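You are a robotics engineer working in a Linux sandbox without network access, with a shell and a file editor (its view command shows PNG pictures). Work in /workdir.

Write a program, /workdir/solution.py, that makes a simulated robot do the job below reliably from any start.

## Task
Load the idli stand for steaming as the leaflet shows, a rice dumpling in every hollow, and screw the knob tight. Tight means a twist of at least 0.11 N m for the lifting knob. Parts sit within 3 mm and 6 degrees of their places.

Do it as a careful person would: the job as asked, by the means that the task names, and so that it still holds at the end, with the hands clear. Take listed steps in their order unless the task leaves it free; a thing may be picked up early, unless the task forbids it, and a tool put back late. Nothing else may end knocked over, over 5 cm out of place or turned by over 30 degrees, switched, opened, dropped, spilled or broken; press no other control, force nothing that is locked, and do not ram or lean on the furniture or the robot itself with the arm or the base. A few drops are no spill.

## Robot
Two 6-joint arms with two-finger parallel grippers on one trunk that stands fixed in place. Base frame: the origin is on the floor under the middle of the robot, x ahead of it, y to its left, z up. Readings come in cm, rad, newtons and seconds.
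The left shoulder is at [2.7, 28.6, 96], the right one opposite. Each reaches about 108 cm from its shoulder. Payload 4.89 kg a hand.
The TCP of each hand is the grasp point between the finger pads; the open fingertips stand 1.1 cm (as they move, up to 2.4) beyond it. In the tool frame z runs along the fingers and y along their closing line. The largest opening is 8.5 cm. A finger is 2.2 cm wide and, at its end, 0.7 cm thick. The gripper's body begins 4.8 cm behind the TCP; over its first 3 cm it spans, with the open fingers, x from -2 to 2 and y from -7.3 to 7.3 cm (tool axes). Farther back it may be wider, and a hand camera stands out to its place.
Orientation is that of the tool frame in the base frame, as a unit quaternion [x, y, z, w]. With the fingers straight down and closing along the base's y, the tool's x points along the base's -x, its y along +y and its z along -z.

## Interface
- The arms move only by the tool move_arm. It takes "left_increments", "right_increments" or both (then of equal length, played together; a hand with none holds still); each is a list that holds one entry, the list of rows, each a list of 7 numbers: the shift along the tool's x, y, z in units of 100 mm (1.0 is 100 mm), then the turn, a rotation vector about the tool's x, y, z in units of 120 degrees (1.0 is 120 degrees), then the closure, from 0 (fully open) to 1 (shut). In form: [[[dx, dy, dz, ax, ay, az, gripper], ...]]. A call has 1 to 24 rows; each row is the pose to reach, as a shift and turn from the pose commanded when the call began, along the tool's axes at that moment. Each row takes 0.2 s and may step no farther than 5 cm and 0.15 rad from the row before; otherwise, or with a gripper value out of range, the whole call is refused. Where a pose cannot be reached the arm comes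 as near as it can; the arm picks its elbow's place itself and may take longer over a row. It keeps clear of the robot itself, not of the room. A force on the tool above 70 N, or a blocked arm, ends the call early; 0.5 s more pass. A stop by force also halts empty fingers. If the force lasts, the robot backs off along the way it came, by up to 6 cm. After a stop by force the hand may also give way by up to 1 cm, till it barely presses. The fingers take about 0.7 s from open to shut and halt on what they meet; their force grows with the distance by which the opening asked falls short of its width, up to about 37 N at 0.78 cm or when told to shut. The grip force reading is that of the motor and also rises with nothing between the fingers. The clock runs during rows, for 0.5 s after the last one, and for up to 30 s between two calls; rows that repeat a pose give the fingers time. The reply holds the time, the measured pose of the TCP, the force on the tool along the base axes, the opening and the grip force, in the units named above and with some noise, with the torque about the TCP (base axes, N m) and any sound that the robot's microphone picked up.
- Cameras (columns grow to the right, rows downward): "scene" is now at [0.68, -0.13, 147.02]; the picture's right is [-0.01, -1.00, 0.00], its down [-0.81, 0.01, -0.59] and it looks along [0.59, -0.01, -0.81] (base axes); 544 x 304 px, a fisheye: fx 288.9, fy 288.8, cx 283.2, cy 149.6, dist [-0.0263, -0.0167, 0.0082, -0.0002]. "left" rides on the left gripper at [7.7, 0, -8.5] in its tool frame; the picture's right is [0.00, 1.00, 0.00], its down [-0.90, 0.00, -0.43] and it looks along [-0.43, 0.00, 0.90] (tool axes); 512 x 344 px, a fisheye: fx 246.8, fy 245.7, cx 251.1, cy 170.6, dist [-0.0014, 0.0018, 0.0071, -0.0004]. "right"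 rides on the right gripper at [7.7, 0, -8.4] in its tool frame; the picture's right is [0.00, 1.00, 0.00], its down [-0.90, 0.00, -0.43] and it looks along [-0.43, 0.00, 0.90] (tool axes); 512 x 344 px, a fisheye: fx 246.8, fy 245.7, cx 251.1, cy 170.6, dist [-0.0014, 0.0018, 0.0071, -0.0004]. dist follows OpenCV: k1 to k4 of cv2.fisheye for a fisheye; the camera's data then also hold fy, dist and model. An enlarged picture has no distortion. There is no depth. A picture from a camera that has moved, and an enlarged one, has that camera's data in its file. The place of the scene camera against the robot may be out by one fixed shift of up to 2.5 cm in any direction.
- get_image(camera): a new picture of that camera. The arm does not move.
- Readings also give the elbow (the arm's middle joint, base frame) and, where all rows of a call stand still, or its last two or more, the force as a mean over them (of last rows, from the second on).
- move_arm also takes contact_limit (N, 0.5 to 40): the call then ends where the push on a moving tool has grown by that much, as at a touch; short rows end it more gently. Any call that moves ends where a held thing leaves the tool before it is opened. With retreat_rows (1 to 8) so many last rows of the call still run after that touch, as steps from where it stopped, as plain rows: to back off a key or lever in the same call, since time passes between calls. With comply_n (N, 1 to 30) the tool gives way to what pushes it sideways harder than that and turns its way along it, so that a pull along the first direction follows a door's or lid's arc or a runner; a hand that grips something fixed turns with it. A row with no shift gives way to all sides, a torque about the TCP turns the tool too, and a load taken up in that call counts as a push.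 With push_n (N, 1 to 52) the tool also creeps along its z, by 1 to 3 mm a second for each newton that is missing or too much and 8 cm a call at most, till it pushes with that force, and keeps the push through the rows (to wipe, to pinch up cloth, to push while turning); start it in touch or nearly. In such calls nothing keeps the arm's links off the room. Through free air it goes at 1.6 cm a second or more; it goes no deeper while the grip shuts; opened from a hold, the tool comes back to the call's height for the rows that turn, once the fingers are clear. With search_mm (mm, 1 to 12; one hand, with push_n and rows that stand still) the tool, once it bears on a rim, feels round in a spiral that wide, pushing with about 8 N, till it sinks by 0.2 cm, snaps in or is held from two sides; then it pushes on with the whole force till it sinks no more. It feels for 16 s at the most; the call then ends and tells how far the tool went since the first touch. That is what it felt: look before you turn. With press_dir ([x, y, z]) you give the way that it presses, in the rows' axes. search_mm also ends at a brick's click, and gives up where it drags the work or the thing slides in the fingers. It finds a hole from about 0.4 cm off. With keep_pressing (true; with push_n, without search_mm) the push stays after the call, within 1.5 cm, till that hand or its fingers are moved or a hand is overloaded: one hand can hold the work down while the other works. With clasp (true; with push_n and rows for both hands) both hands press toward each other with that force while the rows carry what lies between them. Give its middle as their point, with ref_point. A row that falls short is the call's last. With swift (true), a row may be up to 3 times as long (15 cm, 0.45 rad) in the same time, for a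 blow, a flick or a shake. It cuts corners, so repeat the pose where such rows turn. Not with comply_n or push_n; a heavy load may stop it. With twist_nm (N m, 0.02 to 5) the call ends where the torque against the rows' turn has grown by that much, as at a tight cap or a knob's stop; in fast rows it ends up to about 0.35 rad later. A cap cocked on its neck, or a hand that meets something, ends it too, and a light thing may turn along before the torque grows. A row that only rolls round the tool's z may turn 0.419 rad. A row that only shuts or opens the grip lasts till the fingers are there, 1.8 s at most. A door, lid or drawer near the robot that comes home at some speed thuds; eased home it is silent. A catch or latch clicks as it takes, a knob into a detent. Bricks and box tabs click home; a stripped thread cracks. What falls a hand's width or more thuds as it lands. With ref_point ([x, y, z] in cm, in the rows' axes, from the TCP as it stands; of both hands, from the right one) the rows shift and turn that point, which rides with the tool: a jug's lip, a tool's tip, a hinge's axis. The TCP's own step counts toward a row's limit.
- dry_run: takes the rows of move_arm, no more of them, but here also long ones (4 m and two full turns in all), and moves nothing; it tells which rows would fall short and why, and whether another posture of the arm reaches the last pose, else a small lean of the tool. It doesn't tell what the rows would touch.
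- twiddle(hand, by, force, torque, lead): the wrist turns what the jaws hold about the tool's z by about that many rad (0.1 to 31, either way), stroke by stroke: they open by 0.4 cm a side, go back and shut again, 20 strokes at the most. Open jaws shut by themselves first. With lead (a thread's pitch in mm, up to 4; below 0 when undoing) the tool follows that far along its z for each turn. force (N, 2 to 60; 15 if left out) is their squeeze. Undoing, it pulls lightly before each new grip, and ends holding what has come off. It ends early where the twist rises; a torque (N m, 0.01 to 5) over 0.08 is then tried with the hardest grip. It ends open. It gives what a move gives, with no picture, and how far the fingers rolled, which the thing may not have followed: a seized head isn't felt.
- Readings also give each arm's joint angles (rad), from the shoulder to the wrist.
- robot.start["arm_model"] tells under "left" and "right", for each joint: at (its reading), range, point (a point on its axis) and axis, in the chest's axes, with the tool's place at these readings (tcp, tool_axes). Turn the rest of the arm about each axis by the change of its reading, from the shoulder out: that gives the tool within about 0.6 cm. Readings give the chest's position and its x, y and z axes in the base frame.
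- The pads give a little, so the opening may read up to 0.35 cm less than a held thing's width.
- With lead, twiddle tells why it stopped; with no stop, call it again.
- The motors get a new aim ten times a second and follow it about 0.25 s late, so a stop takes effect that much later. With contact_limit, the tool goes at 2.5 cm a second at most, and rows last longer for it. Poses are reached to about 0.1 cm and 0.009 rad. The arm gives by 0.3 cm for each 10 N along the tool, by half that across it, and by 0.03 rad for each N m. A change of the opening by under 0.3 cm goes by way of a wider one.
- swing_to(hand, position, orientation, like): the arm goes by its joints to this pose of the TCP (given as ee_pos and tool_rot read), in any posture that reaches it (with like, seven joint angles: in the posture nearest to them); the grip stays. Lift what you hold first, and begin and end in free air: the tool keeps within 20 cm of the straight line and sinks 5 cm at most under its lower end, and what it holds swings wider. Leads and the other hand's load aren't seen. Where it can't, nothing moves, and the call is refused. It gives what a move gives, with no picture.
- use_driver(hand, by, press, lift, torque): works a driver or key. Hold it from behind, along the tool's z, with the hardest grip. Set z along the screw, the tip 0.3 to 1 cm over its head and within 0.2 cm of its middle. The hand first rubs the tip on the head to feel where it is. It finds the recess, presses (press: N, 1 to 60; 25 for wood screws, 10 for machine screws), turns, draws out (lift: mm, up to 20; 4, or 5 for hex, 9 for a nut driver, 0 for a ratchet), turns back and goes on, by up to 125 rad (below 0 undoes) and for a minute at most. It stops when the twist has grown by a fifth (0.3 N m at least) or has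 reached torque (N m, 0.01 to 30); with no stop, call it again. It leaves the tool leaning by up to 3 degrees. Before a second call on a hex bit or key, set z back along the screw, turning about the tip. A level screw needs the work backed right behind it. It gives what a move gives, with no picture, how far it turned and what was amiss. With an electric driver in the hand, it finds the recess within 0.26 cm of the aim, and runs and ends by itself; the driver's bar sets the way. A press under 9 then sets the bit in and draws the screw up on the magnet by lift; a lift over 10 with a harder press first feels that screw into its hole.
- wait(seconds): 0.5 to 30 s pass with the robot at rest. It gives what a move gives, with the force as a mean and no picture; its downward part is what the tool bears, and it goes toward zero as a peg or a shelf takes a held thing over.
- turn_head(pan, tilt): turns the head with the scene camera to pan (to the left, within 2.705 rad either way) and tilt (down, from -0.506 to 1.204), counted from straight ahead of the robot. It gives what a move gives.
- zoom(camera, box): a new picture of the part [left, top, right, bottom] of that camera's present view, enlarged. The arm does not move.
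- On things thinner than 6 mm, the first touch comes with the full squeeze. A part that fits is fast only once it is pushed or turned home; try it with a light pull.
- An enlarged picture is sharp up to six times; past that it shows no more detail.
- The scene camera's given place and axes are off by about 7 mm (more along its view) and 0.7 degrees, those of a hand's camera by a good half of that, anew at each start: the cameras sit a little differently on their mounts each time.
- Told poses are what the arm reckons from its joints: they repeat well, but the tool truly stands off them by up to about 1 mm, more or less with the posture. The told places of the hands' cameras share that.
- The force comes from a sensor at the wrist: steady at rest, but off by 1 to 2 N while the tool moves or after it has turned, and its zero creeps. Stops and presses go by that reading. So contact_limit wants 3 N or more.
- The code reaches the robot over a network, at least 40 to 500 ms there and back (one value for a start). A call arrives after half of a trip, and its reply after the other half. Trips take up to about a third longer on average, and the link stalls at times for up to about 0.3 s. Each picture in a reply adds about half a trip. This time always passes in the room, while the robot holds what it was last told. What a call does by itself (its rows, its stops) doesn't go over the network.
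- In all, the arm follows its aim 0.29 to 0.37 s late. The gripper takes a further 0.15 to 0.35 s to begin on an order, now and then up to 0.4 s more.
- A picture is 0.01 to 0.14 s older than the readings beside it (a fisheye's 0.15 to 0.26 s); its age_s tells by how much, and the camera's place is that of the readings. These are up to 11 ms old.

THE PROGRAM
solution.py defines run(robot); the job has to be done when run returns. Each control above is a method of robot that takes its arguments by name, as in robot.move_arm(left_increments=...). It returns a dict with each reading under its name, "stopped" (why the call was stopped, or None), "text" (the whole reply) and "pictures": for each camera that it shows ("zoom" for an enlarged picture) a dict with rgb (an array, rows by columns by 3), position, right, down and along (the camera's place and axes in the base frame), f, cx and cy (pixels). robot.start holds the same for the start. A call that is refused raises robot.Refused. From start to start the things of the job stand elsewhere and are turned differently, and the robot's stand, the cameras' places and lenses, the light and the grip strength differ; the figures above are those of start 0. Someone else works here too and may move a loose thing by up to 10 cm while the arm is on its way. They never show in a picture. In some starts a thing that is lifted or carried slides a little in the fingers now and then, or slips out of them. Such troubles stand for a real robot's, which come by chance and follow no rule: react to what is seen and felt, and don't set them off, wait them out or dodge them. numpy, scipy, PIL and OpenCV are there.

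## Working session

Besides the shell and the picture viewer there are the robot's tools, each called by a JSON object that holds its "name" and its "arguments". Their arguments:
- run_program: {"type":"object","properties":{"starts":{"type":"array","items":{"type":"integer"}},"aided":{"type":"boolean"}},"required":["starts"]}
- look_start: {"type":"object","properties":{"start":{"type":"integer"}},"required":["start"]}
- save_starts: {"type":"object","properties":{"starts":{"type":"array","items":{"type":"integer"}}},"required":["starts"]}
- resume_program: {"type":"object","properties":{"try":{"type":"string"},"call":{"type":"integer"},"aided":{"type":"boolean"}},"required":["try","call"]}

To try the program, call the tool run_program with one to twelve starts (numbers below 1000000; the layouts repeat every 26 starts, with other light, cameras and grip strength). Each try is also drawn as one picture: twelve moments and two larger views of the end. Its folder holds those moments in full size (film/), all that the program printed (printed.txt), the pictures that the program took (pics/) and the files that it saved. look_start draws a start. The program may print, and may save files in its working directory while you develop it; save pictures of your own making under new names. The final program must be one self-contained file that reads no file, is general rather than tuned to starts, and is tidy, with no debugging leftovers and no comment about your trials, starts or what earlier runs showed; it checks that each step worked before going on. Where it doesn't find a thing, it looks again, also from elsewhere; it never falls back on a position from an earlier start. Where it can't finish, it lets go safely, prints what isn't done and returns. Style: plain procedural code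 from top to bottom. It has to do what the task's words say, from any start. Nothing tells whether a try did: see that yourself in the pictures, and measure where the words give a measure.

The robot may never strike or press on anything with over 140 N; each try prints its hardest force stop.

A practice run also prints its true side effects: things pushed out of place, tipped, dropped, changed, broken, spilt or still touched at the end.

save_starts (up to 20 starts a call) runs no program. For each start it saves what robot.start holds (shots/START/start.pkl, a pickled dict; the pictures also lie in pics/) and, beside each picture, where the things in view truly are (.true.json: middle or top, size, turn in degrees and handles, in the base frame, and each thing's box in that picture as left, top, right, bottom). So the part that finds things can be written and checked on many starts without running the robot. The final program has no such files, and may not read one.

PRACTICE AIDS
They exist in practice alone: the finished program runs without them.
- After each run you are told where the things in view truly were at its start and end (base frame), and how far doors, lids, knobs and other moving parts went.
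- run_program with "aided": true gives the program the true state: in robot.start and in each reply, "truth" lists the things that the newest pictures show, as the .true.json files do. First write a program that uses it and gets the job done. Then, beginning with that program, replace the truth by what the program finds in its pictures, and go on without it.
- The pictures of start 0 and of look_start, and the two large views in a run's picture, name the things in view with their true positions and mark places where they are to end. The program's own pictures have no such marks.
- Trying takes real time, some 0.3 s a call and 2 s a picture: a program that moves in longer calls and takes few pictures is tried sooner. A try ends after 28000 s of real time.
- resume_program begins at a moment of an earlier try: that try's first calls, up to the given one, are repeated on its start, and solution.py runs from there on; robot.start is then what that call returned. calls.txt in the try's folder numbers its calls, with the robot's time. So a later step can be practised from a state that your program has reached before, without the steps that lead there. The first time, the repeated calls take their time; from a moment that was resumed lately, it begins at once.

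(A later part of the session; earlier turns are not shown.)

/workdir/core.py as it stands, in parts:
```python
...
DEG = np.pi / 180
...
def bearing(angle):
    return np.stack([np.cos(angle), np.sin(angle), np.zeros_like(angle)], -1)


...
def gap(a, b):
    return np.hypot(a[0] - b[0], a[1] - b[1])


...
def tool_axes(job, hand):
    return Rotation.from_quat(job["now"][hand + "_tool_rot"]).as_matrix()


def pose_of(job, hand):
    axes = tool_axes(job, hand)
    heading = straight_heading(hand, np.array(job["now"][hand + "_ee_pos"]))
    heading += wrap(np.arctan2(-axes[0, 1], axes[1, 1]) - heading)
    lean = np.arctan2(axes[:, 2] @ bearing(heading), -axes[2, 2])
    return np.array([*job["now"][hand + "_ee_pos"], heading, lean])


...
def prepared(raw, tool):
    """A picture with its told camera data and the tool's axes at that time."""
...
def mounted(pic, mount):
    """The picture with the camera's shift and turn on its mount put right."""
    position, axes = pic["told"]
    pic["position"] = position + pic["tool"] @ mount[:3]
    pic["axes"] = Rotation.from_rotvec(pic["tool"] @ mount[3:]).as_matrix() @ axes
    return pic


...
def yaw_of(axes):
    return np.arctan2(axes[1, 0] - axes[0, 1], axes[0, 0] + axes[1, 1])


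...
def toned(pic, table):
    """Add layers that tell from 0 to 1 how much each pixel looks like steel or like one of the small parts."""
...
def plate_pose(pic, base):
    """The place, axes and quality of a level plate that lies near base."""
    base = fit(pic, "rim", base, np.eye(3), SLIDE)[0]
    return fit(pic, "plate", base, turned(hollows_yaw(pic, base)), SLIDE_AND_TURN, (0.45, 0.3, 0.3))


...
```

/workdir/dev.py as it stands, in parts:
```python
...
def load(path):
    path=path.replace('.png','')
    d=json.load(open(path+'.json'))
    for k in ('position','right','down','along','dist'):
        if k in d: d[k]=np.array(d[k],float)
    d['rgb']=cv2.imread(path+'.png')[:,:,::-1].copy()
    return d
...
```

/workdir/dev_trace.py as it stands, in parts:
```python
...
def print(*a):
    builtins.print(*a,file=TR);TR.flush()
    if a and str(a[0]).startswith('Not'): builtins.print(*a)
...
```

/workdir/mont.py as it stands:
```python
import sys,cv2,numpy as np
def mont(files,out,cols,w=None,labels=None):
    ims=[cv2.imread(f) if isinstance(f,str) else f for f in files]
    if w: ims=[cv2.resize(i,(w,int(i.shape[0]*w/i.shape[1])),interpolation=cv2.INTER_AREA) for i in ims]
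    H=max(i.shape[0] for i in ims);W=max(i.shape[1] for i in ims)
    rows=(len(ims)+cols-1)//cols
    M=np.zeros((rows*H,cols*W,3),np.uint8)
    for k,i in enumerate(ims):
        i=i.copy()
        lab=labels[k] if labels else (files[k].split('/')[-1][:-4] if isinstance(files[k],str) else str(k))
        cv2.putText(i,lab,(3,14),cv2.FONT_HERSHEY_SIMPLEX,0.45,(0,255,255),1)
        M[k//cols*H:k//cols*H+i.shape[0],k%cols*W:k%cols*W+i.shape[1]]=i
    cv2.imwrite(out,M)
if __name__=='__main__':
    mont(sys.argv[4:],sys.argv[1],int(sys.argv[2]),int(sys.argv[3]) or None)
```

{"name": "run_program", "arguments": {"starts": [4,5,6,7,8,9,10,11], "aided": true}}

```text
start 4: the program ran to its end; ended at 491 s after 304 calls; force stops 0; side effects: none; picture: runs/017_start4/film.png
truly, at the start (base frame, cm): stand foot middle [80.9, -6.5, 81.5], turned -88.0 degrees; idli plate middle [71.8, 9.7, 75.4], turned -90.0 degrees; rice dumpling middle [69.8, -3.1, 75.7], turned 122.0 degrees; rice dumpling middle [69.9, -10.7, 75.7], turned 3.0 degrees; rice dumpling middle [69.0, -19.7, 75.7], turned -102.0 degrees; brass spacer middle [82.3, -16.5, 74.9], turned -77.0 degrees; idli plate middle [68.3, 33.6, 75.4], turned 123.0 degrees; rice dumpling middle [62.5, -9.8, 75.7], turned -67.0 degrees; rice dumpling middle [64.1, -34.9, 75.7], turned -67.0 degrees; rice dumpling middle [64.3, -50.3, 75.7], turned 81.0 degrees; brass spacer middle [97.0, -37.1, 74.9], turned -171.0 degrees; idli plate middle [89.6, 25.2, 75.4], turned 87.0 degrees; rice dumpling middle [95.9, 0.6, 75.7], turned 160.0 degrees; rice dumpling middle [77.6, -52.6, 75.7], turned -63.0 degrees; rice dumpling middle [91.9, -40.6, 75.7], turned 30.0 degrees; lifting knob middle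 [91.3, -14.4, 75.7], turned -104.0 degrees
truly, at the end (base frame, cm): stand foot middle [80.9, -6.5, 81.5], turned -88.0 degrees; idli plate middle [80.9, -6.5, 77.0], turned -93.0 degrees; rice dumpling middle [83.0, -10.4, 77.6], turned 154.0 degrees; idli plate middle [80.9, -6.5, 86.4], turned 156.0 degrees; rice dumpling middle [82.9, -10.5, 82.3], turned -34.0 degrees; rice dumpling middle [76.6, -6.1, 82.3], turned -50.0 degrees; rice dumpling middle [76.5, -6.9, 87.0], turned 124.0 degrees; idli plate middle [80.9, -6.5, 81.7], turned 26.0 degrees; rice dumpling middle [76.6, -6.3, 77.6], turned 169.0 degrees; rice dumpling middle [83.6, -10.0, 87.0], turned -51.0 degrees; rice dumpling middle [82.8, -2.2, 87.0], turned 58.0 degrees; lifting knob middle [91.3, -14.4, 75.7], turned -104.0 degrees
Not finished: no knob could be picked up

start 5: the program ran to its end; ended at 790 s after 287 calls; force stops 0; side effects: none; picture: runs/017_start5/film.png
truly, at the start (base frame, cm): stand foot middle [86.1, -14.6, 81.5], turned -90.0 degrees; idli plate middle [77.0, 1.0, 75.4], turned -90.0 degrees; rice dumpling middle [69.7, -61.7, 75.7], turned -90.0 degrees; rice dumpling middle [79.4, -28.3, 75.7], turned -119.0 degrees; brass spacer middle [91.1, -25.6, 74.9], turned -33.0 degrees; idli plate middle [72.5, 24.7, 75.4], turned 120.0 degrees; rice dumpling middle [95.9, -32.6, 75.7], turned 48.0 degrees; rice dumpling middle [69.1, -17.6, 75.7], turned -116.0 degrees; rice dumpling middle [94.3, -47.3, 75.7], turned -112.0 degrees; brass spacer middle [95.2, -21.8, 74.9], turned -1.0 degrees; idli plate middle [98.8, 7.7, 75.4], turned -99.0 degrees; rice dumpling middle [73.0, -24.0, 75.7], turned 162.0 degrees; rice dumpling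 middle [76.0, -14.0, 75.7], turned 136.0 degrees; rice dumpling middle [87.4, -31.7, 75.7], turned 10.0 degrees; steel tray middle [79.5, -47.0, 74.7], turned -90.0 degrees
truly, at the end (base frame, cm): stand foot middle [86.0, -14.1, 81.5], turned -106.0 degrees; idli plate middle [86.0, -14.1, 77.0], turned -113.0 degrees; rice dumpling middle [82.0, -12.5, 87.0], turned -70.0 degrees; rice dumpling middle [86.5, -18.5, 77.6], turned -88.0 degrees; rice dumpling middle [89.4, -11.5, 87.0], turned 69.0 degrees; idli plate middle [86.0, -14.1, 86.4], turned 128.0 degrees; rice dumpling middle [82.0, -12.0, 82.3], turned 43.0 degrees; rice dumpling middle [86.5, -18.5, 82.3], turned -97.0 degrees; rice dumpling middle [86.6, -18.5, 87.0], turned -144.0 degrees; idli plate middle [86.0, -14.0, 81.7], turned -115.0 degrees; rice dumpling middle [81.8, -12.3, 77.6], turned 151.0 degrees; rice dumpling middle [89.5, -11.3, 77.6], turned 51.0 degrees; lifting knob middle [86.0, -14.1, 89.5], turned -175.0 degrees

start 6: the program ran to its end; ended at 563 s after 281 calls; force stops 0; side effects: none; picture: runs/017_start6/film.png
truly, at the start (base frame, cm): stand foot middle [81.0, -4.5, 81.5], turned -91.0 degrees; idli plate middle [72.4, 14.4, 75.4], turned -101.0 degrees; rice dumpling middle [76.8, -44.7, 76.1], turned -80.0 degrees; rice dumpling middle [68.6, -17.2, 75.7], turned 94.0 degrees; rice dumpling middle [86.7, -18.6, 75.7], turned -152.0 degrees; brass spacer middle [74.7, -15.9, 74.9], turned 91.0 degrees; idli plate middle [70.4, 38.0, 75.4], turned 63.0 degrees; rice dumpling middle [70.5, -44.4, 76.1], turned 156.0 degrees; rice dumpling middle [91.3, -34.9, 75.7], turned -120.0 degrees; rice dumpling middle [69.5, -54.1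, 75.7], turned -94.0 degrees; brass spacer middle [92.4, -2.4, 74.9], turned 133.0 degrees; idli plate middle [101.9, 26.6, 75.4], turned 2.0 degrees; rice dumpling middle [92.1, -9.6, 75.7], turned -23.0 degrees; rice dumpling middle [61.9, -37.3, 75.7], turned 64.0 degrees; rice dumpling middle [97.6, -36.4, 75.7], turned -97.0 degrees; lifting knob middle [83.2, -55.0, 75.7], turned 111.0 degrees
truly, at the end (base frame, cm): stand foot middle [81.1, -5.5, 81.5], turned -79.0 degrees; idli plate middle [81.0, -5.5, 77.0], turned -98.0 degrees; rice dumpling middle [83.8, -2.3, 87.1], turned 80.0 degrees; rice dumpling middle [76.6, -4.7, 77.6], turned 114.0 degrees; rice dumpling middle [82.6, -9.7, 77.6], turned -111.0 degrees; brass spacer middle [81.1, -5.4, 84.0], turned 114.0 degrees; idli plate middle [81.1, -5.4, 86.4], turned 23.0 degrees; rice dumpling middle [83.0, -9.8, 87.1], turned -35.0 degrees; rice dumpling middle [76.6, -5.3, 87.1], turned -10.0 degrees; brass spacer middle [81.1, -5.5, 79.3], turned 127.0 degrees; idli plate middle [81.1, -5.5, 81.7], turned 26.0 degrees; rice dumpling middle [83.8, -2.1, 77.6], turned -34.0 degrees; rice dumpling middle [76.6, -5.3, 82.3], turned 119.0 degrees; rice dumpling middle [82.9, -9.4, 82.3], turned -28.0 degrees; lifting knob middle [81.1, -5.5, 90.3], turned 145.0 degrees

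start 7: the program ran to its end; ended at 813 s after 299 calls; force stops 0; side effects: none; picture: runs/017_start7/film.png
truly, at the start (base frame, cm): stand foot middle [88.2, -9.3, 81.5], turned -2.0 degrees; idli plate middle [71.4, 5.0, 75.4], turned -96.0 degrees; rice dumpling middle [92.4, -52.0, 75.7], turned -143.0 degrees; rice dumpling middle [90.7, -23.1, 75.7], turned 109.0 degrees; rice dumpling middle [66.2, -56.5, 75.7], turned 0.0 degrees; brass spacer middle [73.4, -59.3, 74.9], turned -70.0 degrees; idli plate middle [67.1, 33.0, 75.4], turned -139.0 degrees; rice dumpling middle [81.3, -20.2, 75.7], turned 167.0 degrees; rice dumpling middle [69.3, -26.7, 75.7], turned -95.0 degrees; rice dumpling middle [62.2, -28.3, 75.7], turned 131.0 degrees; brass spacer middle [71.2, -9.8, 74.9], turned 179.0 degrees; idli plate middle [94.3, 27.3, 75.4], turned -55.0 degrees; rice dumpling middle [65.4, -12.0, 75.7], turned -107.0 degrees; rice dumpling middle [83.2, -38.0, 76.1], turned 42.0 degrees; rice dumpling middle [90.9, -36.7, 75.7], turned 43.0 degrees; lifting knob middle [106.3, -49.3, 75.7], turned -59.0 degrees
truly, at the end (base frame, cm): stand foot middle [86.1, -9.1, 81.5], turned -3.0 degrees; idli plate middle [86.1, -9.1, 77.0], turned -102.0 degrees; rice dumpling middle [87.4, -13.4, 87.0], turned -87.0 degrees; rice dumpling middle [87.5, -13.3, 77.6], turned 149.0 degrees; rice dumpling middle [81.7, -8.3, 87.0], turned 63.0 degrees; idli plate middle [86.1, -9.1, 86.4], turned 137.0 degrees; rice dumpling middle [89.0, -5.8, 77.6], turned 153.0 degrees; rice dumpling middle [89.3, -5.9, 87.0], turned 145.0 degrees; brass spacer middle [86.2, -9.0, 79.3], turned 168.0 degrees; idli plate middle [86.1, -9.1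, 81.7], turned -103.0 degrees; rice dumpling middle [81.8, -8.3, 77.6], turned -107.0 degrees; rice dumpling middle [81.7, -8.1, 82.3], turned 61.0 degrees; rice dumpling middle [87.4, -13.2, 82.3], turned 88.0 degrees; lifting knob middle [86.1, -9.1, 89.5], turned -61.0 degrees

start 8: the program ran to its end; ended at 759 s after 291 calls; force stops 0; side effects: none; picture: runs/017_start8/film.png
truly, at the start (base frame, cm): stand foot middle [90.1, -7.5, 81.5], turned -32.0 degrees; idli plate middle [71.2, 6.6, 75.4], turned -86.0 degrees; rice dumpling middle [65.9, -26.9, 75.7], turned -73.0 degrees; rice dumpling middle [92.4, -22.0, 75.7], turned -124.0 degrees; rice dumpling middle [62.6, -50.3, 75.7], turned 70.0 degrees; brass spacer middle [69.6, -17.5, 74.9], turned -129.0 degrees; idli plate middle [70.9, 26.3, 75.4], turned 178.0 degrees; rice dumpling middle [91.6, -35.7, 75.7], turned 83.0 degrees; rice dumpling middle [67.1, -57.9, 75.7], turned -99.0 degrees; rice dumpling middle [77.5, -55.4, 75.7], turned 53.0 degrees; brass spacer middle [75.3, -27.8, 74.9], turned -113.0 degrees; idli plate middle [89.7, 16.9, 75.4], turned -92.0 degrees; rice dumpling middle [92.6, -46.3, 75.7], turned -76.0 degrees; rice dumpling middle [90.7, -28.2, 75.7], turned 94.0 degrees; rice dumpling middle [100.7, -35.2, 75.7], turned 157.0 degrees; lifting knob middle [107.8, -44.4, 75.7], turned 12.0 degrees
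truly, at the end (base frame, cm): stand foot middle [86.6, -9.6, 81.5], turned -16.0 degrees; idli plate middle [86.6, -9.5, 77.0], turned -76.0 degrees; rice dumpling middle [87.2, -5.1, 82.3], turned -8.0 degrees; rice dumpling middle [90.0, -12.2, 87.0], turned 75.0 degrees; brass spacer middle [86.6, -9.5, 79.3], turned -110.0 degrees; idli plate middle [86.6, -9.6, 86.4], turned 170.0 degrees; rice dumpling middle [82.3, -10.4, 77.6], turned 117.0 degrees; rice dumpling middle [82.5, -10.9, 87.0], turned -42.0 degrees; rice dumpling middle [87.2, -5.1, 87.0], turned 162.0 degrees; idli plate middle [86.6, -9.6, 81.7], turned -69.0 degrees; rice dumpling middle [82.4, -11.1, 82.3], turned -36.0 degrees; lifting knob middle [86.6, -9.6, 89.5], turned 18.0 degrees

start 9: the program ran to its end; ended at 705 s after 281 calls; force stops 0; side effects: none; picture: runs/017_start9/film.png
truly, at the start (base frame, cm): stand foot middle [85.0, -13.9, 81.5], turned -170.0 degrees; idli plate middle [74.9, 7.3, 75.4], turned 34.0 degrees; rice dumpling middle [100.1, -34.5, 75.7], turned -179.0 degrees; rice dumpling middle [66.9, -30.5, 75.7], turned 158.0 degrees; rice dumpling middle [67.9, -21.3, 75.7], turned 58.0 degrees; brass spacer middle [95.0, -35.2, 74.9], turned 4.0 degrees; idli plate middle [95.1, 35.1, 75.4], turned -145.0 degrees; rice dumpling middle [69.4, -8.1, 75.7], turned 153.0 degrees; rice dumpling middle [71.2, -55.1, 75.7], turned 39.0 degrees; rice dumpling middle [72.8, -14.6, 75.7], turned 130.0 degrees; brass spacer middle [95.4, -43.3, 74.9], turned -131.0 degrees; idli plate middle [97.3, 8.8, 75.4], turned -90.0 degrees; rice dumpling middle [67.3, -48.4, 75.7], turned -53.0 degrees; rice dumpling middle [80.9, -44.8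, 76.1], turned -63.0 degrees; rice dumpling middle [96.9, -48.9, 75.7], turned -19.0 degrees; lifting knob middle [96.5, -6.5, 75.7], turned -83.0 degrees
truly, at the end (base frame, cm): stand foot middle [84.9, -13.9, 81.5], turned -170.0 degrees; idli plate middle [84.9, -14.0, 77.0], turned 24.0 degrees; rice dumpling middle [86.9, -17.8, 82.3], turned -128.0 degrees; rice dumpling middle [80.3, -13.6, 77.6], turned 60.0 degrees; idli plate middle [84.9, -14.0, 86.4], turned 147.0 degrees; rice dumpling middle [86.5, -18.1, 77.6], turned -176.0 degrees; rice dumpling middle [80.6, -13.8, 87.0], turned 75.0 degrees; rice dumpling middle [87.4, -10.4, 77.6], turned 57.0 degrees; idli plate middle [84.9, -13.9, 81.7], turned -92.0 degrees; rice dumpling middle [86.9, -18.1, 87.0], turned -53.0 degrees; rice dumpling middle [80.3, -13.9, 82.3], turned 37.0 degrees; rice dumpling middle [87.3, -10.3, 87.0], turned 8.0 degrees; lifting knob middle [84.9, -13.9, 89.5], turned -80.0 degrees

start 10: the program ran to its end; ended at 693 s after 283 calls; force stops 0; side effects: none; picture: runs/017_start10/film.png
truly, at the start (base frame, cm): stand foot middle [83.9, -9.4, 81.5], turned -86.0 degrees; idli plate middle [76.7, 11.0, 75.4], turned -112.0 degrees; rice dumpling middle [68.8, -20.4, 75.7], turned -106.0 degrees; rice dumpling middle [81.0, -56.6, 75.7], turned 161.0 degrees; rice dumpling middle [107.8, -38.0, 75.7], turned 147.0 degrees; brass spacer middle [81.5, -21.9, 74.9], turned -16.0 degrees; idli plate middle [78.4, 37.9, 75.4], turned 76.0 degrees; rice dumpling middle [97.2, -34.2, 75.7], turned -70.0 degrees; rice dumpling middle [72.8, -3.3, 75.7], turned -126.0 degrees; rice dumpling middle [73.4, -50.3, 75.7], turned 42.0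 degrees; brass spacer middle [93.4, -27.7, 74.9], turned 41.0 degrees; idli plate middle [101.7, 26.9, 75.4], turned -36.0 degrees; rice dumpling middle [70.1, -9.8, 75.7], turned 63.0 degrees; rice dumpling middle [84.9, -40.3, 76.1], turned 25.0 degrees; rice dumpling middle [95.3, -12.9, 75.7], turned 63.0 degrees; lifting knob middle [94.2, -40.5, 75.7], turned 33.0 degrees
truly, at the end (base frame, cm): stand foot middle [83.8, -9.2, 81.5], turned -89.0 degrees; idli plate middle [83.8, -9.2, 77.0], turned -126.0 degrees; rice dumpling middle [87.9, -7.5, 82.3], turned -100.0 degrees; rice dumpling middle [80.3, -6.5, 87.0], turned -154.0 degrees; rice dumpling middle [87.7, -7.4, 87.0], turned 163.0 degrees; idli plate middle [83.8, -9.1, 86.4], turned -7.0 degrees; rice dumpling middle [83.3, -13.5, 82.3], turned -54.0 degrees; rice dumpling middle [83.3, -13.5, 77.6], turned -128.0 degrees; rice dumpling middle [83.1, -13.7, 87.0], turned 124.0 degrees; idli plate middle [83.8, -9.2, 81.7], turned -7.0 degrees; rice dumpling middle [80.2, -6.5, 77.6], turned 58.0 degrees; rice dumpling middle [80.4, -6.6, 82.3], turned 50.0 degrees; rice dumpling middle [87.7, -7.5, 77.6], turned 23.0 degrees; lifting knob middle [83.8, -9.2, 89.5], turned 26.0 degrees

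start 11: the program ran to its end; ended at 771 s after 314 calls; force stops 0; side effects: none; picture: runs/017_start11/film.png
truly, at the start (base frame, cm): stand foot middle [77.6, -19.4, 81.5], turned -96.0 degrees; idli plate middle [70.7, 9.1, 75.4], turned -94.0 degrees; rice dumpling middle [65.9, -19.4, 75.7], turned 67.0 degrees; rice dumpling middle [62.8, -33.7, 75.8], turned 44.0 degrees; rice dumpling middle [72.9, -46.0, 76.1], turned 161.0 degrees; brass spacer middle [82.1, -55.4, 74.9], turned 156.0 degrees; idli plate middle [77.2, 34.0, 75.4], turned 176.0 degrees; rice dumpling middle [102.0, -55.5, 75.7], turned 128.0 degrees; rice dumpling middle [62.5, -53.5, 75.7], turned 110.0 degrees; rice dumpling middle [75.7, -30.3, 75.7], turned -140.0 degrees; brass spacer middle [91.1, -26.3, 74.9], turned 163.0 degrees; idli plate middle [92.1, 14.8, 75.4], turned -87.0 degrees; rice dumpling middle [74.5, -4.0, 75.7], turned 51.0 degrees; rice dumpling middle [87.1, -31.8, 75.7], turned -4.0 degrees; rice dumpling middle [91.9, -47.5, 75.7], turned 1.0 degrees; lifting knob middle [85.6, -3.7, 75.7], turned 65.0 degrees
truly, at the end (base frame, cm): stand foot middle [77.6, -19.2, 81.5], turned -104.0 degrees; idli plate middle [77.6, -19.1, 77.0], turned -110.0 degrees; rice dumpling middle [78.8, -23.3, 82.3], turned 86.0 degrees; rice dumpling middle [73.4, -18.1, 82.3], turned -179.0 degrees; idli plate middle [77.6, -19.1, 86.4], turned 132.0 degrees; rice dumpling middle [73.5, -17.6, 87.0], turned 143.0 degrees; rice dumpling middle [78.5, -23.4, 87.0], turned 83.0 degrees; idli plate middle [77.6, -19.2, 81.7], turned -105.0 degrees; rice dumpling middle [73.3, -17.7, 77.6], turned 37.0 degrees; rice dumpling middle [80.9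, -16.2, 87.0], turned 14.0 degrees; lifting knob middle [77.6, -19.2, 89.5], turned 25.0 degrees
```

```bash
cd /workdir && cat > dig.py <<'E'
import sys,re,glob
for d in sys.argv[1:]:
    print('==',d)
    L=open(d+'/trace.txt').read().split('\n');prev=''
    for l in L:
        show=False
        m=re.search(r'held (\w+): ahead (\S+) side (\S+) up (\S+) tilt (\d+)',l)
        if m: show=max(abs(float(m[i])) for i in (2,3,4))>0.27 or int(m[5])>3
        elif re.search(r' lower .*-> (\S+)$',l): show=abs(float(l.split()[-1]))>0.25
        elif ' send ' in l: show='contact' not in l and 'sank' not in l
        elif 'true:' in l or 'choose' in l and not l.endswith('None'): show=False
        elif re.search(r'None$|False$|SOUND|twiddle|Not |take_stock|Error|File',l): show=True
        if show: print(l[:170])
E
python3 dig.py runs/017_start{4,5,6,7,8,9,10,11} | grep -v 'twiddle None' | awk '/^==/{n=0} {n++; if(n>5||/^==/) print}' | cut -c1-150
```

```text
== runs/017_start4
 338.8 #184 lower right [80.7 -6.5 85.94 h16 l27] -> 5.76
 469.6 #256 measure q0.54 [ 92.1 -14.1  74. ] -> None
 479.1 #264 take_stock  -> True
 479.1 #264 choose knob [80.92 -6.45 88.5 ] None -> None
 479.1 #269 take_stock  -> True
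 479.1 #269 choose knob [80.92 -6.45 88.5 ] None -> None
 479.1 #274 take_stock  -> True
 479.1 #274 choose knob [80.92 -6.45 88.5 ] None -> None
 479.1 #279 take_stock  -> True
 479.1 #279 choose knob [80.92 -6.45 88.5 ] None -> None
 479.1 #284 take_stock  -> True
 479.1 #284 choose knob [80.92 -6.45 88.5 ] None -> None
 479.1 #289 take_stock  -> True
 479.1 #289 choose knob [80.92 -6.45 88.5 ] None -> None
 479.1 #294 take_stock  -> True
 479.1 #294 choose knob [80.92 -6.45 88.5 ] None -> None
 479.1 #299 take_stock  -> True
 479.1 #299 choose knob [80.92 -6.45 88.5 ] None -> None
 479.1 #304 take_stock  -> True
Not finished: no knob could be picked up
== runs/017_start5
  85.9 #49 lower left [85.6 -14.3 79.66 h-27 l36] -> 13.25
 232.8 #112 lower right [86.0 -14.4 81.24 h10 l27] -> 0.43
 279.8 #132 lower left [85.6 -14.4 84.36 h-18 l36] -> 8.61
 443.7 #209 lower left [85.5 -14.5 89.06 h-9 l36] -> 3.82
      held knob: ahead -0.37 side -0.04 up -0.07 tilt 1 yaw -111 w 3.37
      held knob: ahead -0.42 side -0.05 up -0.05 tilt 1 yaw -110 w 3.37
 575.8 #274 lower right [85.6 -14.5 92.14 h10 l30] -> 0.42
   twiddle the twist at the wrist rose to the torque asked for 11.083 [86.05, -14.12, 91.72] [-0.27, 0.01, 0.01] [0.0, 2.1, 0.4]
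== runs/017_start6
 513.3 #265 lower right [80.8 -4.6 92.26 h17 l15] -> 0.47
 535.7 #270 check_stand q0.43  -> None
   twiddle the jaws are shut, and hold nothing 0.0 [81.29, -4.77, 94.52] [0.07, 0.01, -0.01] [0.1, -0.5, 0.4]
   twiddle the jaws are shut, and hold nothing 0.0 [81.29, -4.77, 94.51] [0.1, 0.0, 0.0] [0.1, -0.7, 0.4]
   twiddle the jaws are shut, and hold nothing 0.0 [81.29, -4.77, 94.51] [0.06, 0.02, 0.01] [0.2, -0.5, 0.5]
   twiddle the jaws are shut, and hold nothing 0.0 [81.3, -4.77, 94.51] [-0.03, 0.05, 0.01] [0.4, 0.1, 0.3]
   twiddle the jaws are shut, and hold nothing 0.0 [81.29, -4.77, 94.51] [0.04, 0.09, 0.01] [0.5, -0.3, -0.1]
   twiddle the jaws are shut, and hold nothing 0.0 [81.29, -4.77, 94.51] [-0.01, 0.1, 0.0] [0.7, 0.0, 0.2]
== runs/017_start7
 107.2 #55 take_stock  -> True
 306.6 #144 lower left [85.6 -8.6 84.36 h-35 l36] -> 8.47
 447.2 #206 lower right [85.8 -9.0 85.94 h10 l27] -> 5.80
 488.4 #223 lower left [85.7 -8.4 89.06 h-50 l36] -> 2.68
   twiddle the twist at the wrist rose to the torque asked for 9.652 [86.26, -9.06, 91.78] [0.02, 0.13, 0.0] [0.7, -0.4, -0.1]
== runs/017_start8
  98.0 #55 take_stock  -> True
 246.5 #126 lower right [86.2 -9.6 81.24 h13 l27] -> 10.37
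 550.4 #278 lower right [85.7 -9.7 92.05 h13 l38] -> 0.42
   twiddle the twist at the wrist rose to the torque asked for 9.652 [86.7, -9.55, 91.98] [-0.02, -0.06, 0.01] [-0.5, 0.1, 0.3]
== runs/017_start9
 185.9 #106 lower right [84.6 -14.0 81.24 h10 l27] -> 10.49
 337.4 #183 lower right [84.6 -14.0 85.94 h10 l27] -> 4.53
      held knob: ahead -0.38 side -0.05 up 0.07 tilt 0 yaw -22 w 3.35
      held knob: ahead -0.39 side -0.07 up 0.07 tilt 1 yaw -22 w 3.35
 506.5 #267 lower left [84.3 -13.6 92.05 h-27 l38] -> 0.51
   twiddle the twist at the wrist rose to the torque asked for 10.105 [85.06, -13.91, 91.97] [-0.04, -0.12, -0.01] [-0.8, 0.4, -0.5]
== runs/017_start10
 187.9 #106 lower right [83.5 -9.5 81.24 h14 l27] -> 10.49
      held dumpling: ahead 0.23 side 0.08 up -0.05 tilt 4 yaw 34 w 3.35
      held dumpling: ahead 0.24 side 0.03 up -0.05 tilt 4 yaw 34 w 3.35
 378.3 #204 lower left [83.4 -8.9 89.06 h-48 l36] -> 3.85
   twiddle the twist at the wrist rose to the torque asked for 10.053 [83.78, -9.33, 91.66] [0.39, 0.25, -0.01] [1.7, -2.6, 0.7]
== runs/017_start11
  70.1 #44 send left -> stopped in row 8 (left hand): the held thing left the tool; the commanded pose is now the measured one
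  79.5 #53 take_stock  -> True
      held dumpling: ahead -0.19 side -0.01 up 0.05 tilt 10 yaw 50 w 3.47
      held dumpling: ahead -0.22 side 0.02 up -0.00 tilt 10 yaw 50 w 3.47
 379.6 #203 lower right [77.6 -19.3 85.94 h7 l27] -> 5.67
 431.9 #219 check_stand q0.15  -> None
 438.9 #226 take_stock  -> True
 545.9 #284 measure q0.47 [88.2 -2.1 74. ] -> None
 555.8 #292 take_stock  -> True
   twiddle the twist at the wrist rose to the torque asked for 10.071 [77.74, -19.2, 91.65] [0.15, -0.15, -0.03] [-1.3, -1.3, 0.2]
```

```bash
cd /workdir && sed -n 1,22p runs/017_start11/trace.txt | cut -c1-170; echo ...; grep -n -B6 -A4 'q0.15  -> None' runs/017_start11/trace.txt | cut -c1-170;  echo; tail -22 runs/017_start6/trace.txt | head -16| cut -c1-170
```

```text
   6.1 #7 stand_is_at [ 77.8  -19.6   74.85] -> None
   6.1 #7 take_stock  -> True
  24.6 #15 fit_mount [ 77.8 -19.6  74. ] -> [-0.01  0.26 -0.41 -0.    0.   -0.  ] [ 77.78 -19.32  74.  ] 0.79
  28.1 #21 take_stock  -> True
  46.8 #29 fit_mount [ 77.78 -19.32  74.  ] -> [-0.31 -0.1   0.54 -0.    0.01  0.01] [ 77.65 -19.39  74.  ] 0.76
  51.2 #35 take_stock  -> True
  51.2 #35 choose plate [ 77.65 -19.39  75.6 ] None -> [70.2 9.4 78.06 h-16 l36] [77.1 -19.1 79.66 h-32 l36] left [70.76  9.23 74.  ]
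  59.4 #38 measure q0.63 [70.74  9.14 74.  ] -> 0.09
  66.2 #41 take_hold left plate [70.1 9.3 78.06 h-16 l36] -> True
      held plate: ahead 0.02 side 0.08 up 0.03 tilt 0 yaw -78 w 2.03
  70.1 #44 send left -> stopped in row 8 (left hand): the held thing left the tool; the commanded pose is now the measured one
  79.5 #53 take_stock  -> True
  79.5 #53 choose plate [ 77.65 -19.39  75.6 ] None -> [70.8 6.1 78.06 h-19 l36] [77.1 -19.1 79.66 h-32 l36] left [71.38  5.89 74.  ]
  87.9 #56 measure q0.60 [71.08  5.49 74.  ] -> 0.50
  94.5 #59 take_hold left plate [70.5 5.7 78.06 h-19 l36] -> True
      held plate: ahead -0.12 side -0.04 up -0.09 tilt 1 yaw -69 w 1.96
      held plate: ahead -0.06 side 0.08 up -0.04 tilt 1 yaw -69 w 1.96
  99.5 #63 check_stand q0.37  -> [ 77.64 -19.31  74.  ] (yaw 0.0 tilt 0.0)
 106.9 #64 send left -> stopped in row 18 (left hand): contact
 106.9 #64 lower left [77.1 -19.1 79.66 h-32 l36] -> 0.06
      true: [ 77.6 -19.4] | pl r0.1 z77.0 y-192 t0
 111.2 #67 check_stand q0.48  -> [ 77.68 -19.35  75.59] (yaw 47.6 tilt 0.8)
...
115- 409.3 #208 choose plate [ 77.78 -19.32  85.  ] 0.92 -> [76.8 34.1 78.06 h0 l36] [77.3 -19.0 89.06 h-32 l36] left [77.46 34.15 74.  ]
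116-      true: [ 77.6 -19.3] | du r4.4 z82.3 y-64 t0 | du r4.3 z82.3 y174 t0 | sp r0.0 z84.0 y0 t0 | pl r0.1 z81.7 y-186 t0 | du r4.4 z82.3 y52 t0
117- 418.9 #212 measure q0.64 [77.26 34.   74.  ] -> 0.25
118- 425.5 #215 take_hold left plate [76.6 34.0 78.06 h0 l36] -> True
119-      held plate: ahead -0.06 side -0.04 up -0.06 tilt 0 yaw 175 w 2.09
120-      held plate: ahead -0.11 side 0.05 up -0.05 tilt 0 yaw 175 w 2.09
121: 431.9 #219 check_stand q0.15  -> None
122- 438.9 #226 take_stock  -> True
123-      held plate: ahead -0.21 side 0.04 up -0.04 tilt 0 yaw 173 w 2.09
124- 446.3 #228 check_stand q0.17  -> [ 77.59 -19.41  80.3 ] (yaw 53.3 tilt 0.5)
125- 449.8 #229 send left -> stopped in row 7 (left hand): contact

      true: [81.  -4.5] | du r4.6 z87.0 y42 t0 | pl r0.0 z86.4 y-77 t0 | du r4.6 z87.0 y-74 t1 | du r4.3 z87.0 y161 t1
 496.2 #255 measure q0.50 [ 83.21 -54.94  74.  ] -> 0.56
 496.2 #255 choose knob [81.09 -4.52 88.5 ] None -> [82.9 -54.8 77.76 h-27 l15] [80.8 -4.6 92.26 h17 l15] right [ 83.21 -54.94  74.  ]
      true: [81.  -4.5] | du r4.6 z87.0 y42 t0 | pl r0.0 z86.4 y-77 t0 | du r4.6 z87.0 y-74 t1 | du r4.3 z87.0 y161 t1
 498.0 #257 measure q0.48 [ 83.18 -54.96  74.  ] -> 0.03
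 504.9 #260 take_hold right knob [82.9 -54.8 77.76 h-27 l15] -> True
      held knob: ahead -0.02 side -0.00 up -0.08 tilt 0 yaw 139 w 3.37
      held knob: ahead 0.07 side 0.08 up -0.07 tilt 0 yaw 138 w 3.37
 511.3 #264 check_stand q0.43  -> [81.27 -4.54 84.99] (yaw 42.3 tilt 0.8)
 513.3 #265 send right -> stopped in row 3 (right hand): contact
 513.3 #265 lower right [80.8 -4.6 92.26 h17 l15] -> 0.47
 532.0 #267 send right -> stopped in row 2 (right hand): contact
 532.0 #267 lower right [81.2 -5.6 92.26 h17 l15] -> 0.15
      true: [81.1 -5.5] | du r4.5 z87.0 y54 t0 | pl r0.0 z86.4 y-65 t0 | du r4.6 z87.0 y-63 t0 | du r4.4 z87.0 y172 t0 | kn r0.0 z90.3 y0 t0
 535.7 #270 check_stand q0.43  -> None
 542.4 #273 send right -> stopped in row 4 (right hand): contact
```

```bash
cd /workdir && cat > t_miss.py <<'E'
import pickle,sys,re,numpy as np
from core import *
for d in sys.argv[1:]:
    L=pickle.load(open(d+'/log.pkl','rb'))
    import os
    tr=open(d+('/trace.txt' if os.path.exists(d+'/trace.txt') else '/printed.txt')).read()
    low={int(m[1]):float(m[2]) for m in re.finditer(r'#(\d+) lower .*-> (\S+)',tr)}
    out=[]
    for e in L:
        j=e['job'];k=j['held']
        if e['tag'] in('bring_over','thread_on') and k in('plate','spacer','knob'):
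            j['now']=e['now'];h=e['cam'];P=pose_of(j,h)
            T=e['truth'];st=[t for t in T if t['name']=='stand foot'];c=[t for t in T if k in t['name'] and t['centre'][2]>89]
            if not(st and c): out.append(k[:2]+' ?');continue
            dd=np.array(c[0]['centre'])-st[0]['centre']
            n=min([x for x in low if x>e['n']],default=None)
            out.append('%s%s %+.2f %+.2f %4.1f'%(k[:2],h[0].upper(),dd@bearing(P[3]),dd@bearing(P[3]+np.pi/2),low.get(n,-9)))
    print(d[-7:],' | '.join(out))
E
python3 t_miss.py runs/016_* runs/017_*
```

```text
_start0 plL +0.18 +0.10  0.1 | spR +0.00 +0.00  0.1 | plL +0.18 +0.09  8.5 | spR +0.00 +0.00  0.0 | plL +0.12 -0.08 -0.0
_start1 plL -0.09 -0.03  0.1 | spR -0.10 +0.03  0.0 | plL +0.10 +0.03  0.0 | spR +0.29 -0.09  5.9 | plL -0.08 -0.07  0.0 | knR +0.32 +0.01  0.0
_start2 plL +0.05 +0.13  0.0 | spR +0.01 +0.10 -0.0 | plL +0.14 +0.04  8.6 | spL +0.13 -0.05  5.7 | plL +0.10 +0.03  0.0 | knR +0.12 +0.07  0.1
_start3 plL +0.00 +0.00  0.0 | spR +0.00 +0.00  0.0 | plL -0.22 -0.01  8.6 | spR +0.31 +0.05  0.1 | plL -0.05 +0.09 -0.0 | knR +0.00 +0.00  0.0
start10 plL -0.09 -0.04 -0.0 | spR +0.12 +0.07 10.5 | plL +0.11 +0.09 -0.0 | spR +0.00 +0.00  0.0 | plL +0.13 +0.15  3.9 | knR +0.00 +0.00  0.1
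start11 plL -0.05 +0.08  0.1 | spR +0.21 +0.07  0.0 | plL +0.09 +0.05 -0.1 | spR +0.21 +0.07  5.7 | plL +0.00 +0.00  0.0 | plL -0.11 +0.17  0.0 | knR +0.01 +0.10  0.1
_start4 plL -0.13 +0.05  0.0 | spR -0.10 +0.03  0.0 | plL +0.07 +0.07  0.0 | spR +0.12 +0.07  5.8 | plL -0.00 +0.10  0.0
_start5 plL +0.09 +0.05 13.2 | spR +0.12 +0.08  0.4 | plL +0.35 -0.10  8.6 | spR -0.10 +0.02  0.0 | plL +0.02 -0.10  3.8 | knR -0.33 -0.15  0.4
_start6 plL +0.09 +0.04  0.1 | spR -0.10 +0.03  0.1 | plL +0.01 -0.10  0.0 | spR +0.00 +0.00  0.1 | plL +0.05 -0.09  0.1 | knR +0.13 +0.07  0.5
_start7 plL -0.05 -0.13  0.0 | spR -0.02 -0.10 -0.0 | plL +0.14 -0.02  8.5 | spR +0.18 -0.13  5.8 | plL -0.04 -0.36  2.7 | knR +0.00 +0.00  0.0
_start8 plL +0.14 +0.17 -0.0 | spR +0.05 +0.19 10.4 | plL -0.19 -0.06  0.1 | spR +0.05 +0.19  0.0 | plL +0.14 +0.18  0.0 | knR -0.19 +0.05  0.4
_start9 plL +0.09 +0.05  0.0 | spR +0.13 +0.18 10.5 | plL +0.04 -0.09  0.1 | spR -0.10 +0.02  4.5 | plL -0.07 -0.07 -0.0 | knL -0.54 -0.05  0.5
```

```bash
cd /workdir && cat > t_slide.py <<'E'
import sys,re,os,numpy as np
for d in sys.argv[1:]:
    tr=open(d+('/trace.txt' if os.path.exists(d+'/trace.txt') else '/printed.txt')).read()
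    out=[]
    for blk in tr.split('take_hold')[1:]:
        H=re.findall(r'held (\w+): ahead (\S+) side (\S+) up (\S+) tilt (\d+) yaw (\S+) w (\S+)',blk)
        if len(H)>=2:
            a,b=np.array(H[0][1:],float),np.array(H[-1][1:],float);dd=b-a;dd[4]=(dd[4]+180)%360-180
            if np.abs(dd[:3]).max()>.17 or abs(dd[3])>1 or abs(dd[4])>2 or abs(a[2])>.15 or a[3]>2: out.append('%s %s->%s'%(H[0][0],a[:5],b[:5]))
    print(d[-7:],out)
E
python3 t_slide.py runs/016_* runs/017_*; grep -A8 '#2[012][0-9] take_hold left plate' runs/017_start7/trace.txt | cut -c1-150
```

```text
_start0 []
_start1 ['dumpling [-9.0e-02 -2.0e-02  5.0e-02  8.0e+00 -9.5e+01]->[-3.0e-02 -1.0e-01  4.0e-02  8.0e+00 -9.5e+01]']
_start2 []
_start3 ['dumpling [-4.00e-02  1.00e-02 -6.00e-02  1.00e+00  1.03e+02]->[ 3.00e-02  3.00e-02 -3.00e-02  3.00e+00  1.06e+02]']
start10 ['dumpling [ 1.80e-01 -3.00e-02  0.00e+00  0.00e+00 -1.45e+02]->[ 2.30e-01  6.00e-02 -1.00e-01  3.00e+00 -1.44e+02]', 'dumpling [ 0.23  0.08 -0.05  4.   34.  ]->[ 2.4e-01  3.0e-02 -5.0e-02  4.0e+00  3.4e+01]']
start11 ['dumpling [-6.00e-02 -3.00e-02 -3.00e-02  3.00e+00 -2.25e+02]->[-1.90e-01 -3.00e-02  2.00e-02  3.00e+00  1.34e+02]', 'dumpling [-1.9e-01 -1.0e-02  5.0e-02  1.0e+01  5.0e+01]->[-2.2e-01  2.0e-02 -0.0e+00  1.0e+01  5.0e+01]', 'dumpling [-8.00e-02  7.00e-02 -1.30e-01  0.00e+00  1.44e+02]->[-1.60e-01  6.00e-02 -1.20e-01  3.00e+00  1.43e+02]']
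_start4 ['dumpling [ 0.00e+00  0.00e+00 -1.00e-02  3.00e+00 -1.09e+02]->[-1.00e-02  1.00e-02  3.00e-02  2.00e+00 -1.08e+02]']
_start5 ['dumpling [ 2.0e-02 -4.0e-02 -7.0e-02  2.0e+00  8.4e+01]->[-1.1e-01  2.0e-02  3.0e-02  3.0e+00  7.6e+01]']
_start6 []
_start7 []
_start8 []
_start9 []
 478.8 #218 take_hold left plate [66.4 32.7 78.06 h32 l36] -> True
      held plate: ahead 0.19 side -0.01 up -0.05 tilt 0 yaw -171 w 2.08
      held plate: ahead 0.16 side -0.06 up -0.05 tilt 0 yaw 188 w 2.08
 485.5 #222 check_stand q0.29  -> [86.06 -8.96 80.26] (yaw 47.4 tilt 1.6)
 488.4 #223 send left -> stopped in row 4 (left hand): contact
 488.4 #223 lower left [85.7 -8.4 89.06 h-50 l36] -> 2.68
 493.4 #224 send left -> stopped in row 3 (left hand): it sank and bears again, or is held from two sides; the commanded pose is now the measured one
 494.9 #225 send left -> stopped in row 3 (left hand): contact
 494.9 #225 lower left [85.7 -8.4 89.06 h-50 l36] -> 0.02
```

```bash
cd /workdir && cat > logs.py <<'E'
import pickle,glob,os,json,numpy as np
from PIL import Image
import core
from core import *
def entries(d):
    L=pickle.load(open(d+'/log.pkl','rb'))
    F=[f for f in sorted(glob.glob(d+'/pics/*.png')) if not os.path.basename(f).startswith('000')]
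    assert len(F)==len(L),(d,len(F),len(L))
    for e,f in zip(L,F):
        e['file']=f;e['job']['now']=e['now']
    return L
def pic_of(e,mount=None):
    j=e['job'];h=e['cam']
    raw=dict(e['pic'],rgb=np.array(Image.open(e['file']).convert('RGB')))
    p=mounted(prepared(raw,tool_axes(j,h)),j['mount'][h] if mount is None else mount)
    return toned(p,j['table'][h]) if h in j['table'] else p
def foot(e):
    s=[t for t in e['truth'] if t['name']=='stand foot'];return s[0] if s else None
def on_stand(e,kind):
    s=foot(e)
    return sorted([t for t in e['truth'] if kind in t['name'] and s and gap(t['centre'],s['centre'])<(1 if kind!='dumpling' else 6)],key=lambda t:t['centre'][2])
E
cat > t_yaw.py <<'E'
import sys
from logs import *
W=lambda a:(a+60)%120-60
for d in sys.argv[1:]:
    L=entries(d);out=[]
    for i,e in enumerate(L):
        j=e['job']
        if e['tag']=='fetch' and j['held']=='plate':
            m=L[i-1];P=np.array(m['now'][m['cam']+'_ee_pos'])
            t0=min([t for t in m['truth'] if 'plate' in t['name']],key=lambda t:gap(t['centre'],P))
            b,ax,q=plate_pose(pic_of(m),np.array([*t0['centre'][:2],74.]))
            t1=min([t for t in e['truth'] if 'plate' in t['name']],key=lambda t:gap(t['centre'],P))
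            s='| meas %+.1f grip %+d'%(W(yaw_of(ax)/DEG-t0['yaw']+90),W(t1['yaw']-t0['yaw']))
            nxt=[x for x in L[i+1:i+12] if x['tag']=='thread']
            if nxt and L[i+1]['tag']=='bring_over':
                a=on_stand(L[i+1],'plate');b=on_stand(nxt[0],'plate')
                if len(a)==len(b)==j['plates']+1:
                    s+=' thr %s'%[W(y['yaw']-x['yaw']) for x,y in zip(a,b)]
                    if j['plates']: s+=' ref %+.1f diff %+d'%(W(j['yaw']/DEG-a[-2]['yaw']+90),W(b[-1]['yaw']-b[-2]['yaw']))
            out.append(s)
    print(d[-7:],*out)
E
python3 t_yaw.py runs/016_* runs/017_*
```

```text
_start0 | meas -0.3 grip +0 thr [9.0] | meas -0.7 grip +2 thr [0.0, 0.0] ref +1.3 diff +4 | meas -0.7 grip -1 thr [0.0, -1.0, 0.0] ref +0.3 diff +1
_start1 | meas +0.2 grip +7 thr [0.0] | meas +0.3 grip +3 thr [0.0, 0.0] ref -0.1 diff +2 | meas +0.3 grip -4 thr [0.0, 0.0, 1.0] ref +0.7 diff -3
_start2 | meas +0.4 grip +0 thr [1.0] | meas -0.1 grip +2 thr [0.0, 0.0] ref -0.6 diff +2 | meas -0.0 grip -1 thr [0.0, 0.0, 0.0] ref +0.8 diff +0
_start3 | meas -0.5 grip -2 thr [0.0] | meas +0.1 grip +0 thr [0.0, 1.0] ref -1.1 diff -1 | meas +0.3 grip +1 thr [0.0, 0.0, 0.0] ref -1.0 diff +0
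start10 | meas +0.5 grip +0 thr [0.0] | meas +0.5 grip +0 thr [0.0, 0.0] ref -0.5 diff -1 | meas -0.2 grip +0 thr [0.0, 0.0, -1.0] ref -0.2 diff -1
start11 | meas -0.4 grip -1 | meas +0.3 grip +6 thr [0.0] | meas +0.1 grip +5 thr [0.0, 0.0] ref -0.5 diff +4 | meas +0.2 grip +0 thr [0.0, 0.0, -2.0] ref -1.1 diff -3
_start4 | meas +0.1 grip +6 thr [0.0] | meas -0.6 grip -1 thr [0.0, 0.0] ref -0.8 diff -1 | meas +0.2 grip +10 thr [0.0, 0.0, 0.0] ref -0.2 diff +10
_start5 | meas -0.1 grip +1 thr [0.0] | meas +0.0 grip +0 thr [0.0, 1.0] ref -0.2 diff +1 | meas -0.4 grip +4 thr [0.0, 0.0, 0.0] ref -1.3 diff +3
_start6 | meas +0.8 grip +0 thr [0.0] | meas -0.2 grip +6 thr [0.0, 0.0] ref -0.4 diff +6 | meas +0.2 grip +0 thr [0.0, 0.0, 0.0] ref -0.7 diff -1
_start7 | meas +0.2 grip +0 thr [0.0] | meas -0.1 grip +0 thr [0.0, 0.0] ref -0.2 diff +0 | meas -0.3 grip +0 thr [0.0, 0.0, 0.0] ref +0.1 diff +0
_start8 | meas -0.3 grip -1 thr [0.0] | meas -0.1 grip +7 thr [0.0, 0.0] ref -0.5 diff +6 | meas -0.0 grip +0 thr [0.0, 0.0, 0.0] ref -1.0 diff -1
_start9 | meas +0.3 grip +0 thr [0.0] | meas -0.0 grip +5 thr [0.0, 0.0] ref -0.3 diff +5 | meas -0.2 grip +0 thr [0.0, 0.0, 1.0] ref -0.8 diff +0
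```

```bash
cd /workdir && python3 - <<'E'
from logs import *
from mont import mont
fs=[]
L=entries('runs/017_start4'); fs.append([e for e in L if e['tag']=='fetch'][-1]['file'])
L=entries('runs/017_start9'); fs.append([e for e in L if e['tag']=='fetch' and not e['job']['held']][-1]['file'])
fs.append([e for e in L if e['tag']=='bring_over'][-1]['file'])
fs.append([e for e in L if e['tag']=='bring_over' and e['job']['held']=='plate'][-1]['file'])
for d,k in (('runs/017_start5',0),('runs/017_start7',4),('runs/017_start8',7),('runs/017_start10',1)):
    L=entries(d); fs.append([e for e in L if e['tag']=='fill_hollow'][k]['file'])
fs.append([e for e in L if e['tag']=='bring_over' and e['job']['held']=='dumpling'][1]['file'])
mont(fs,'/tmp/m.png',3,512)
E
```

```text
(no output)
```

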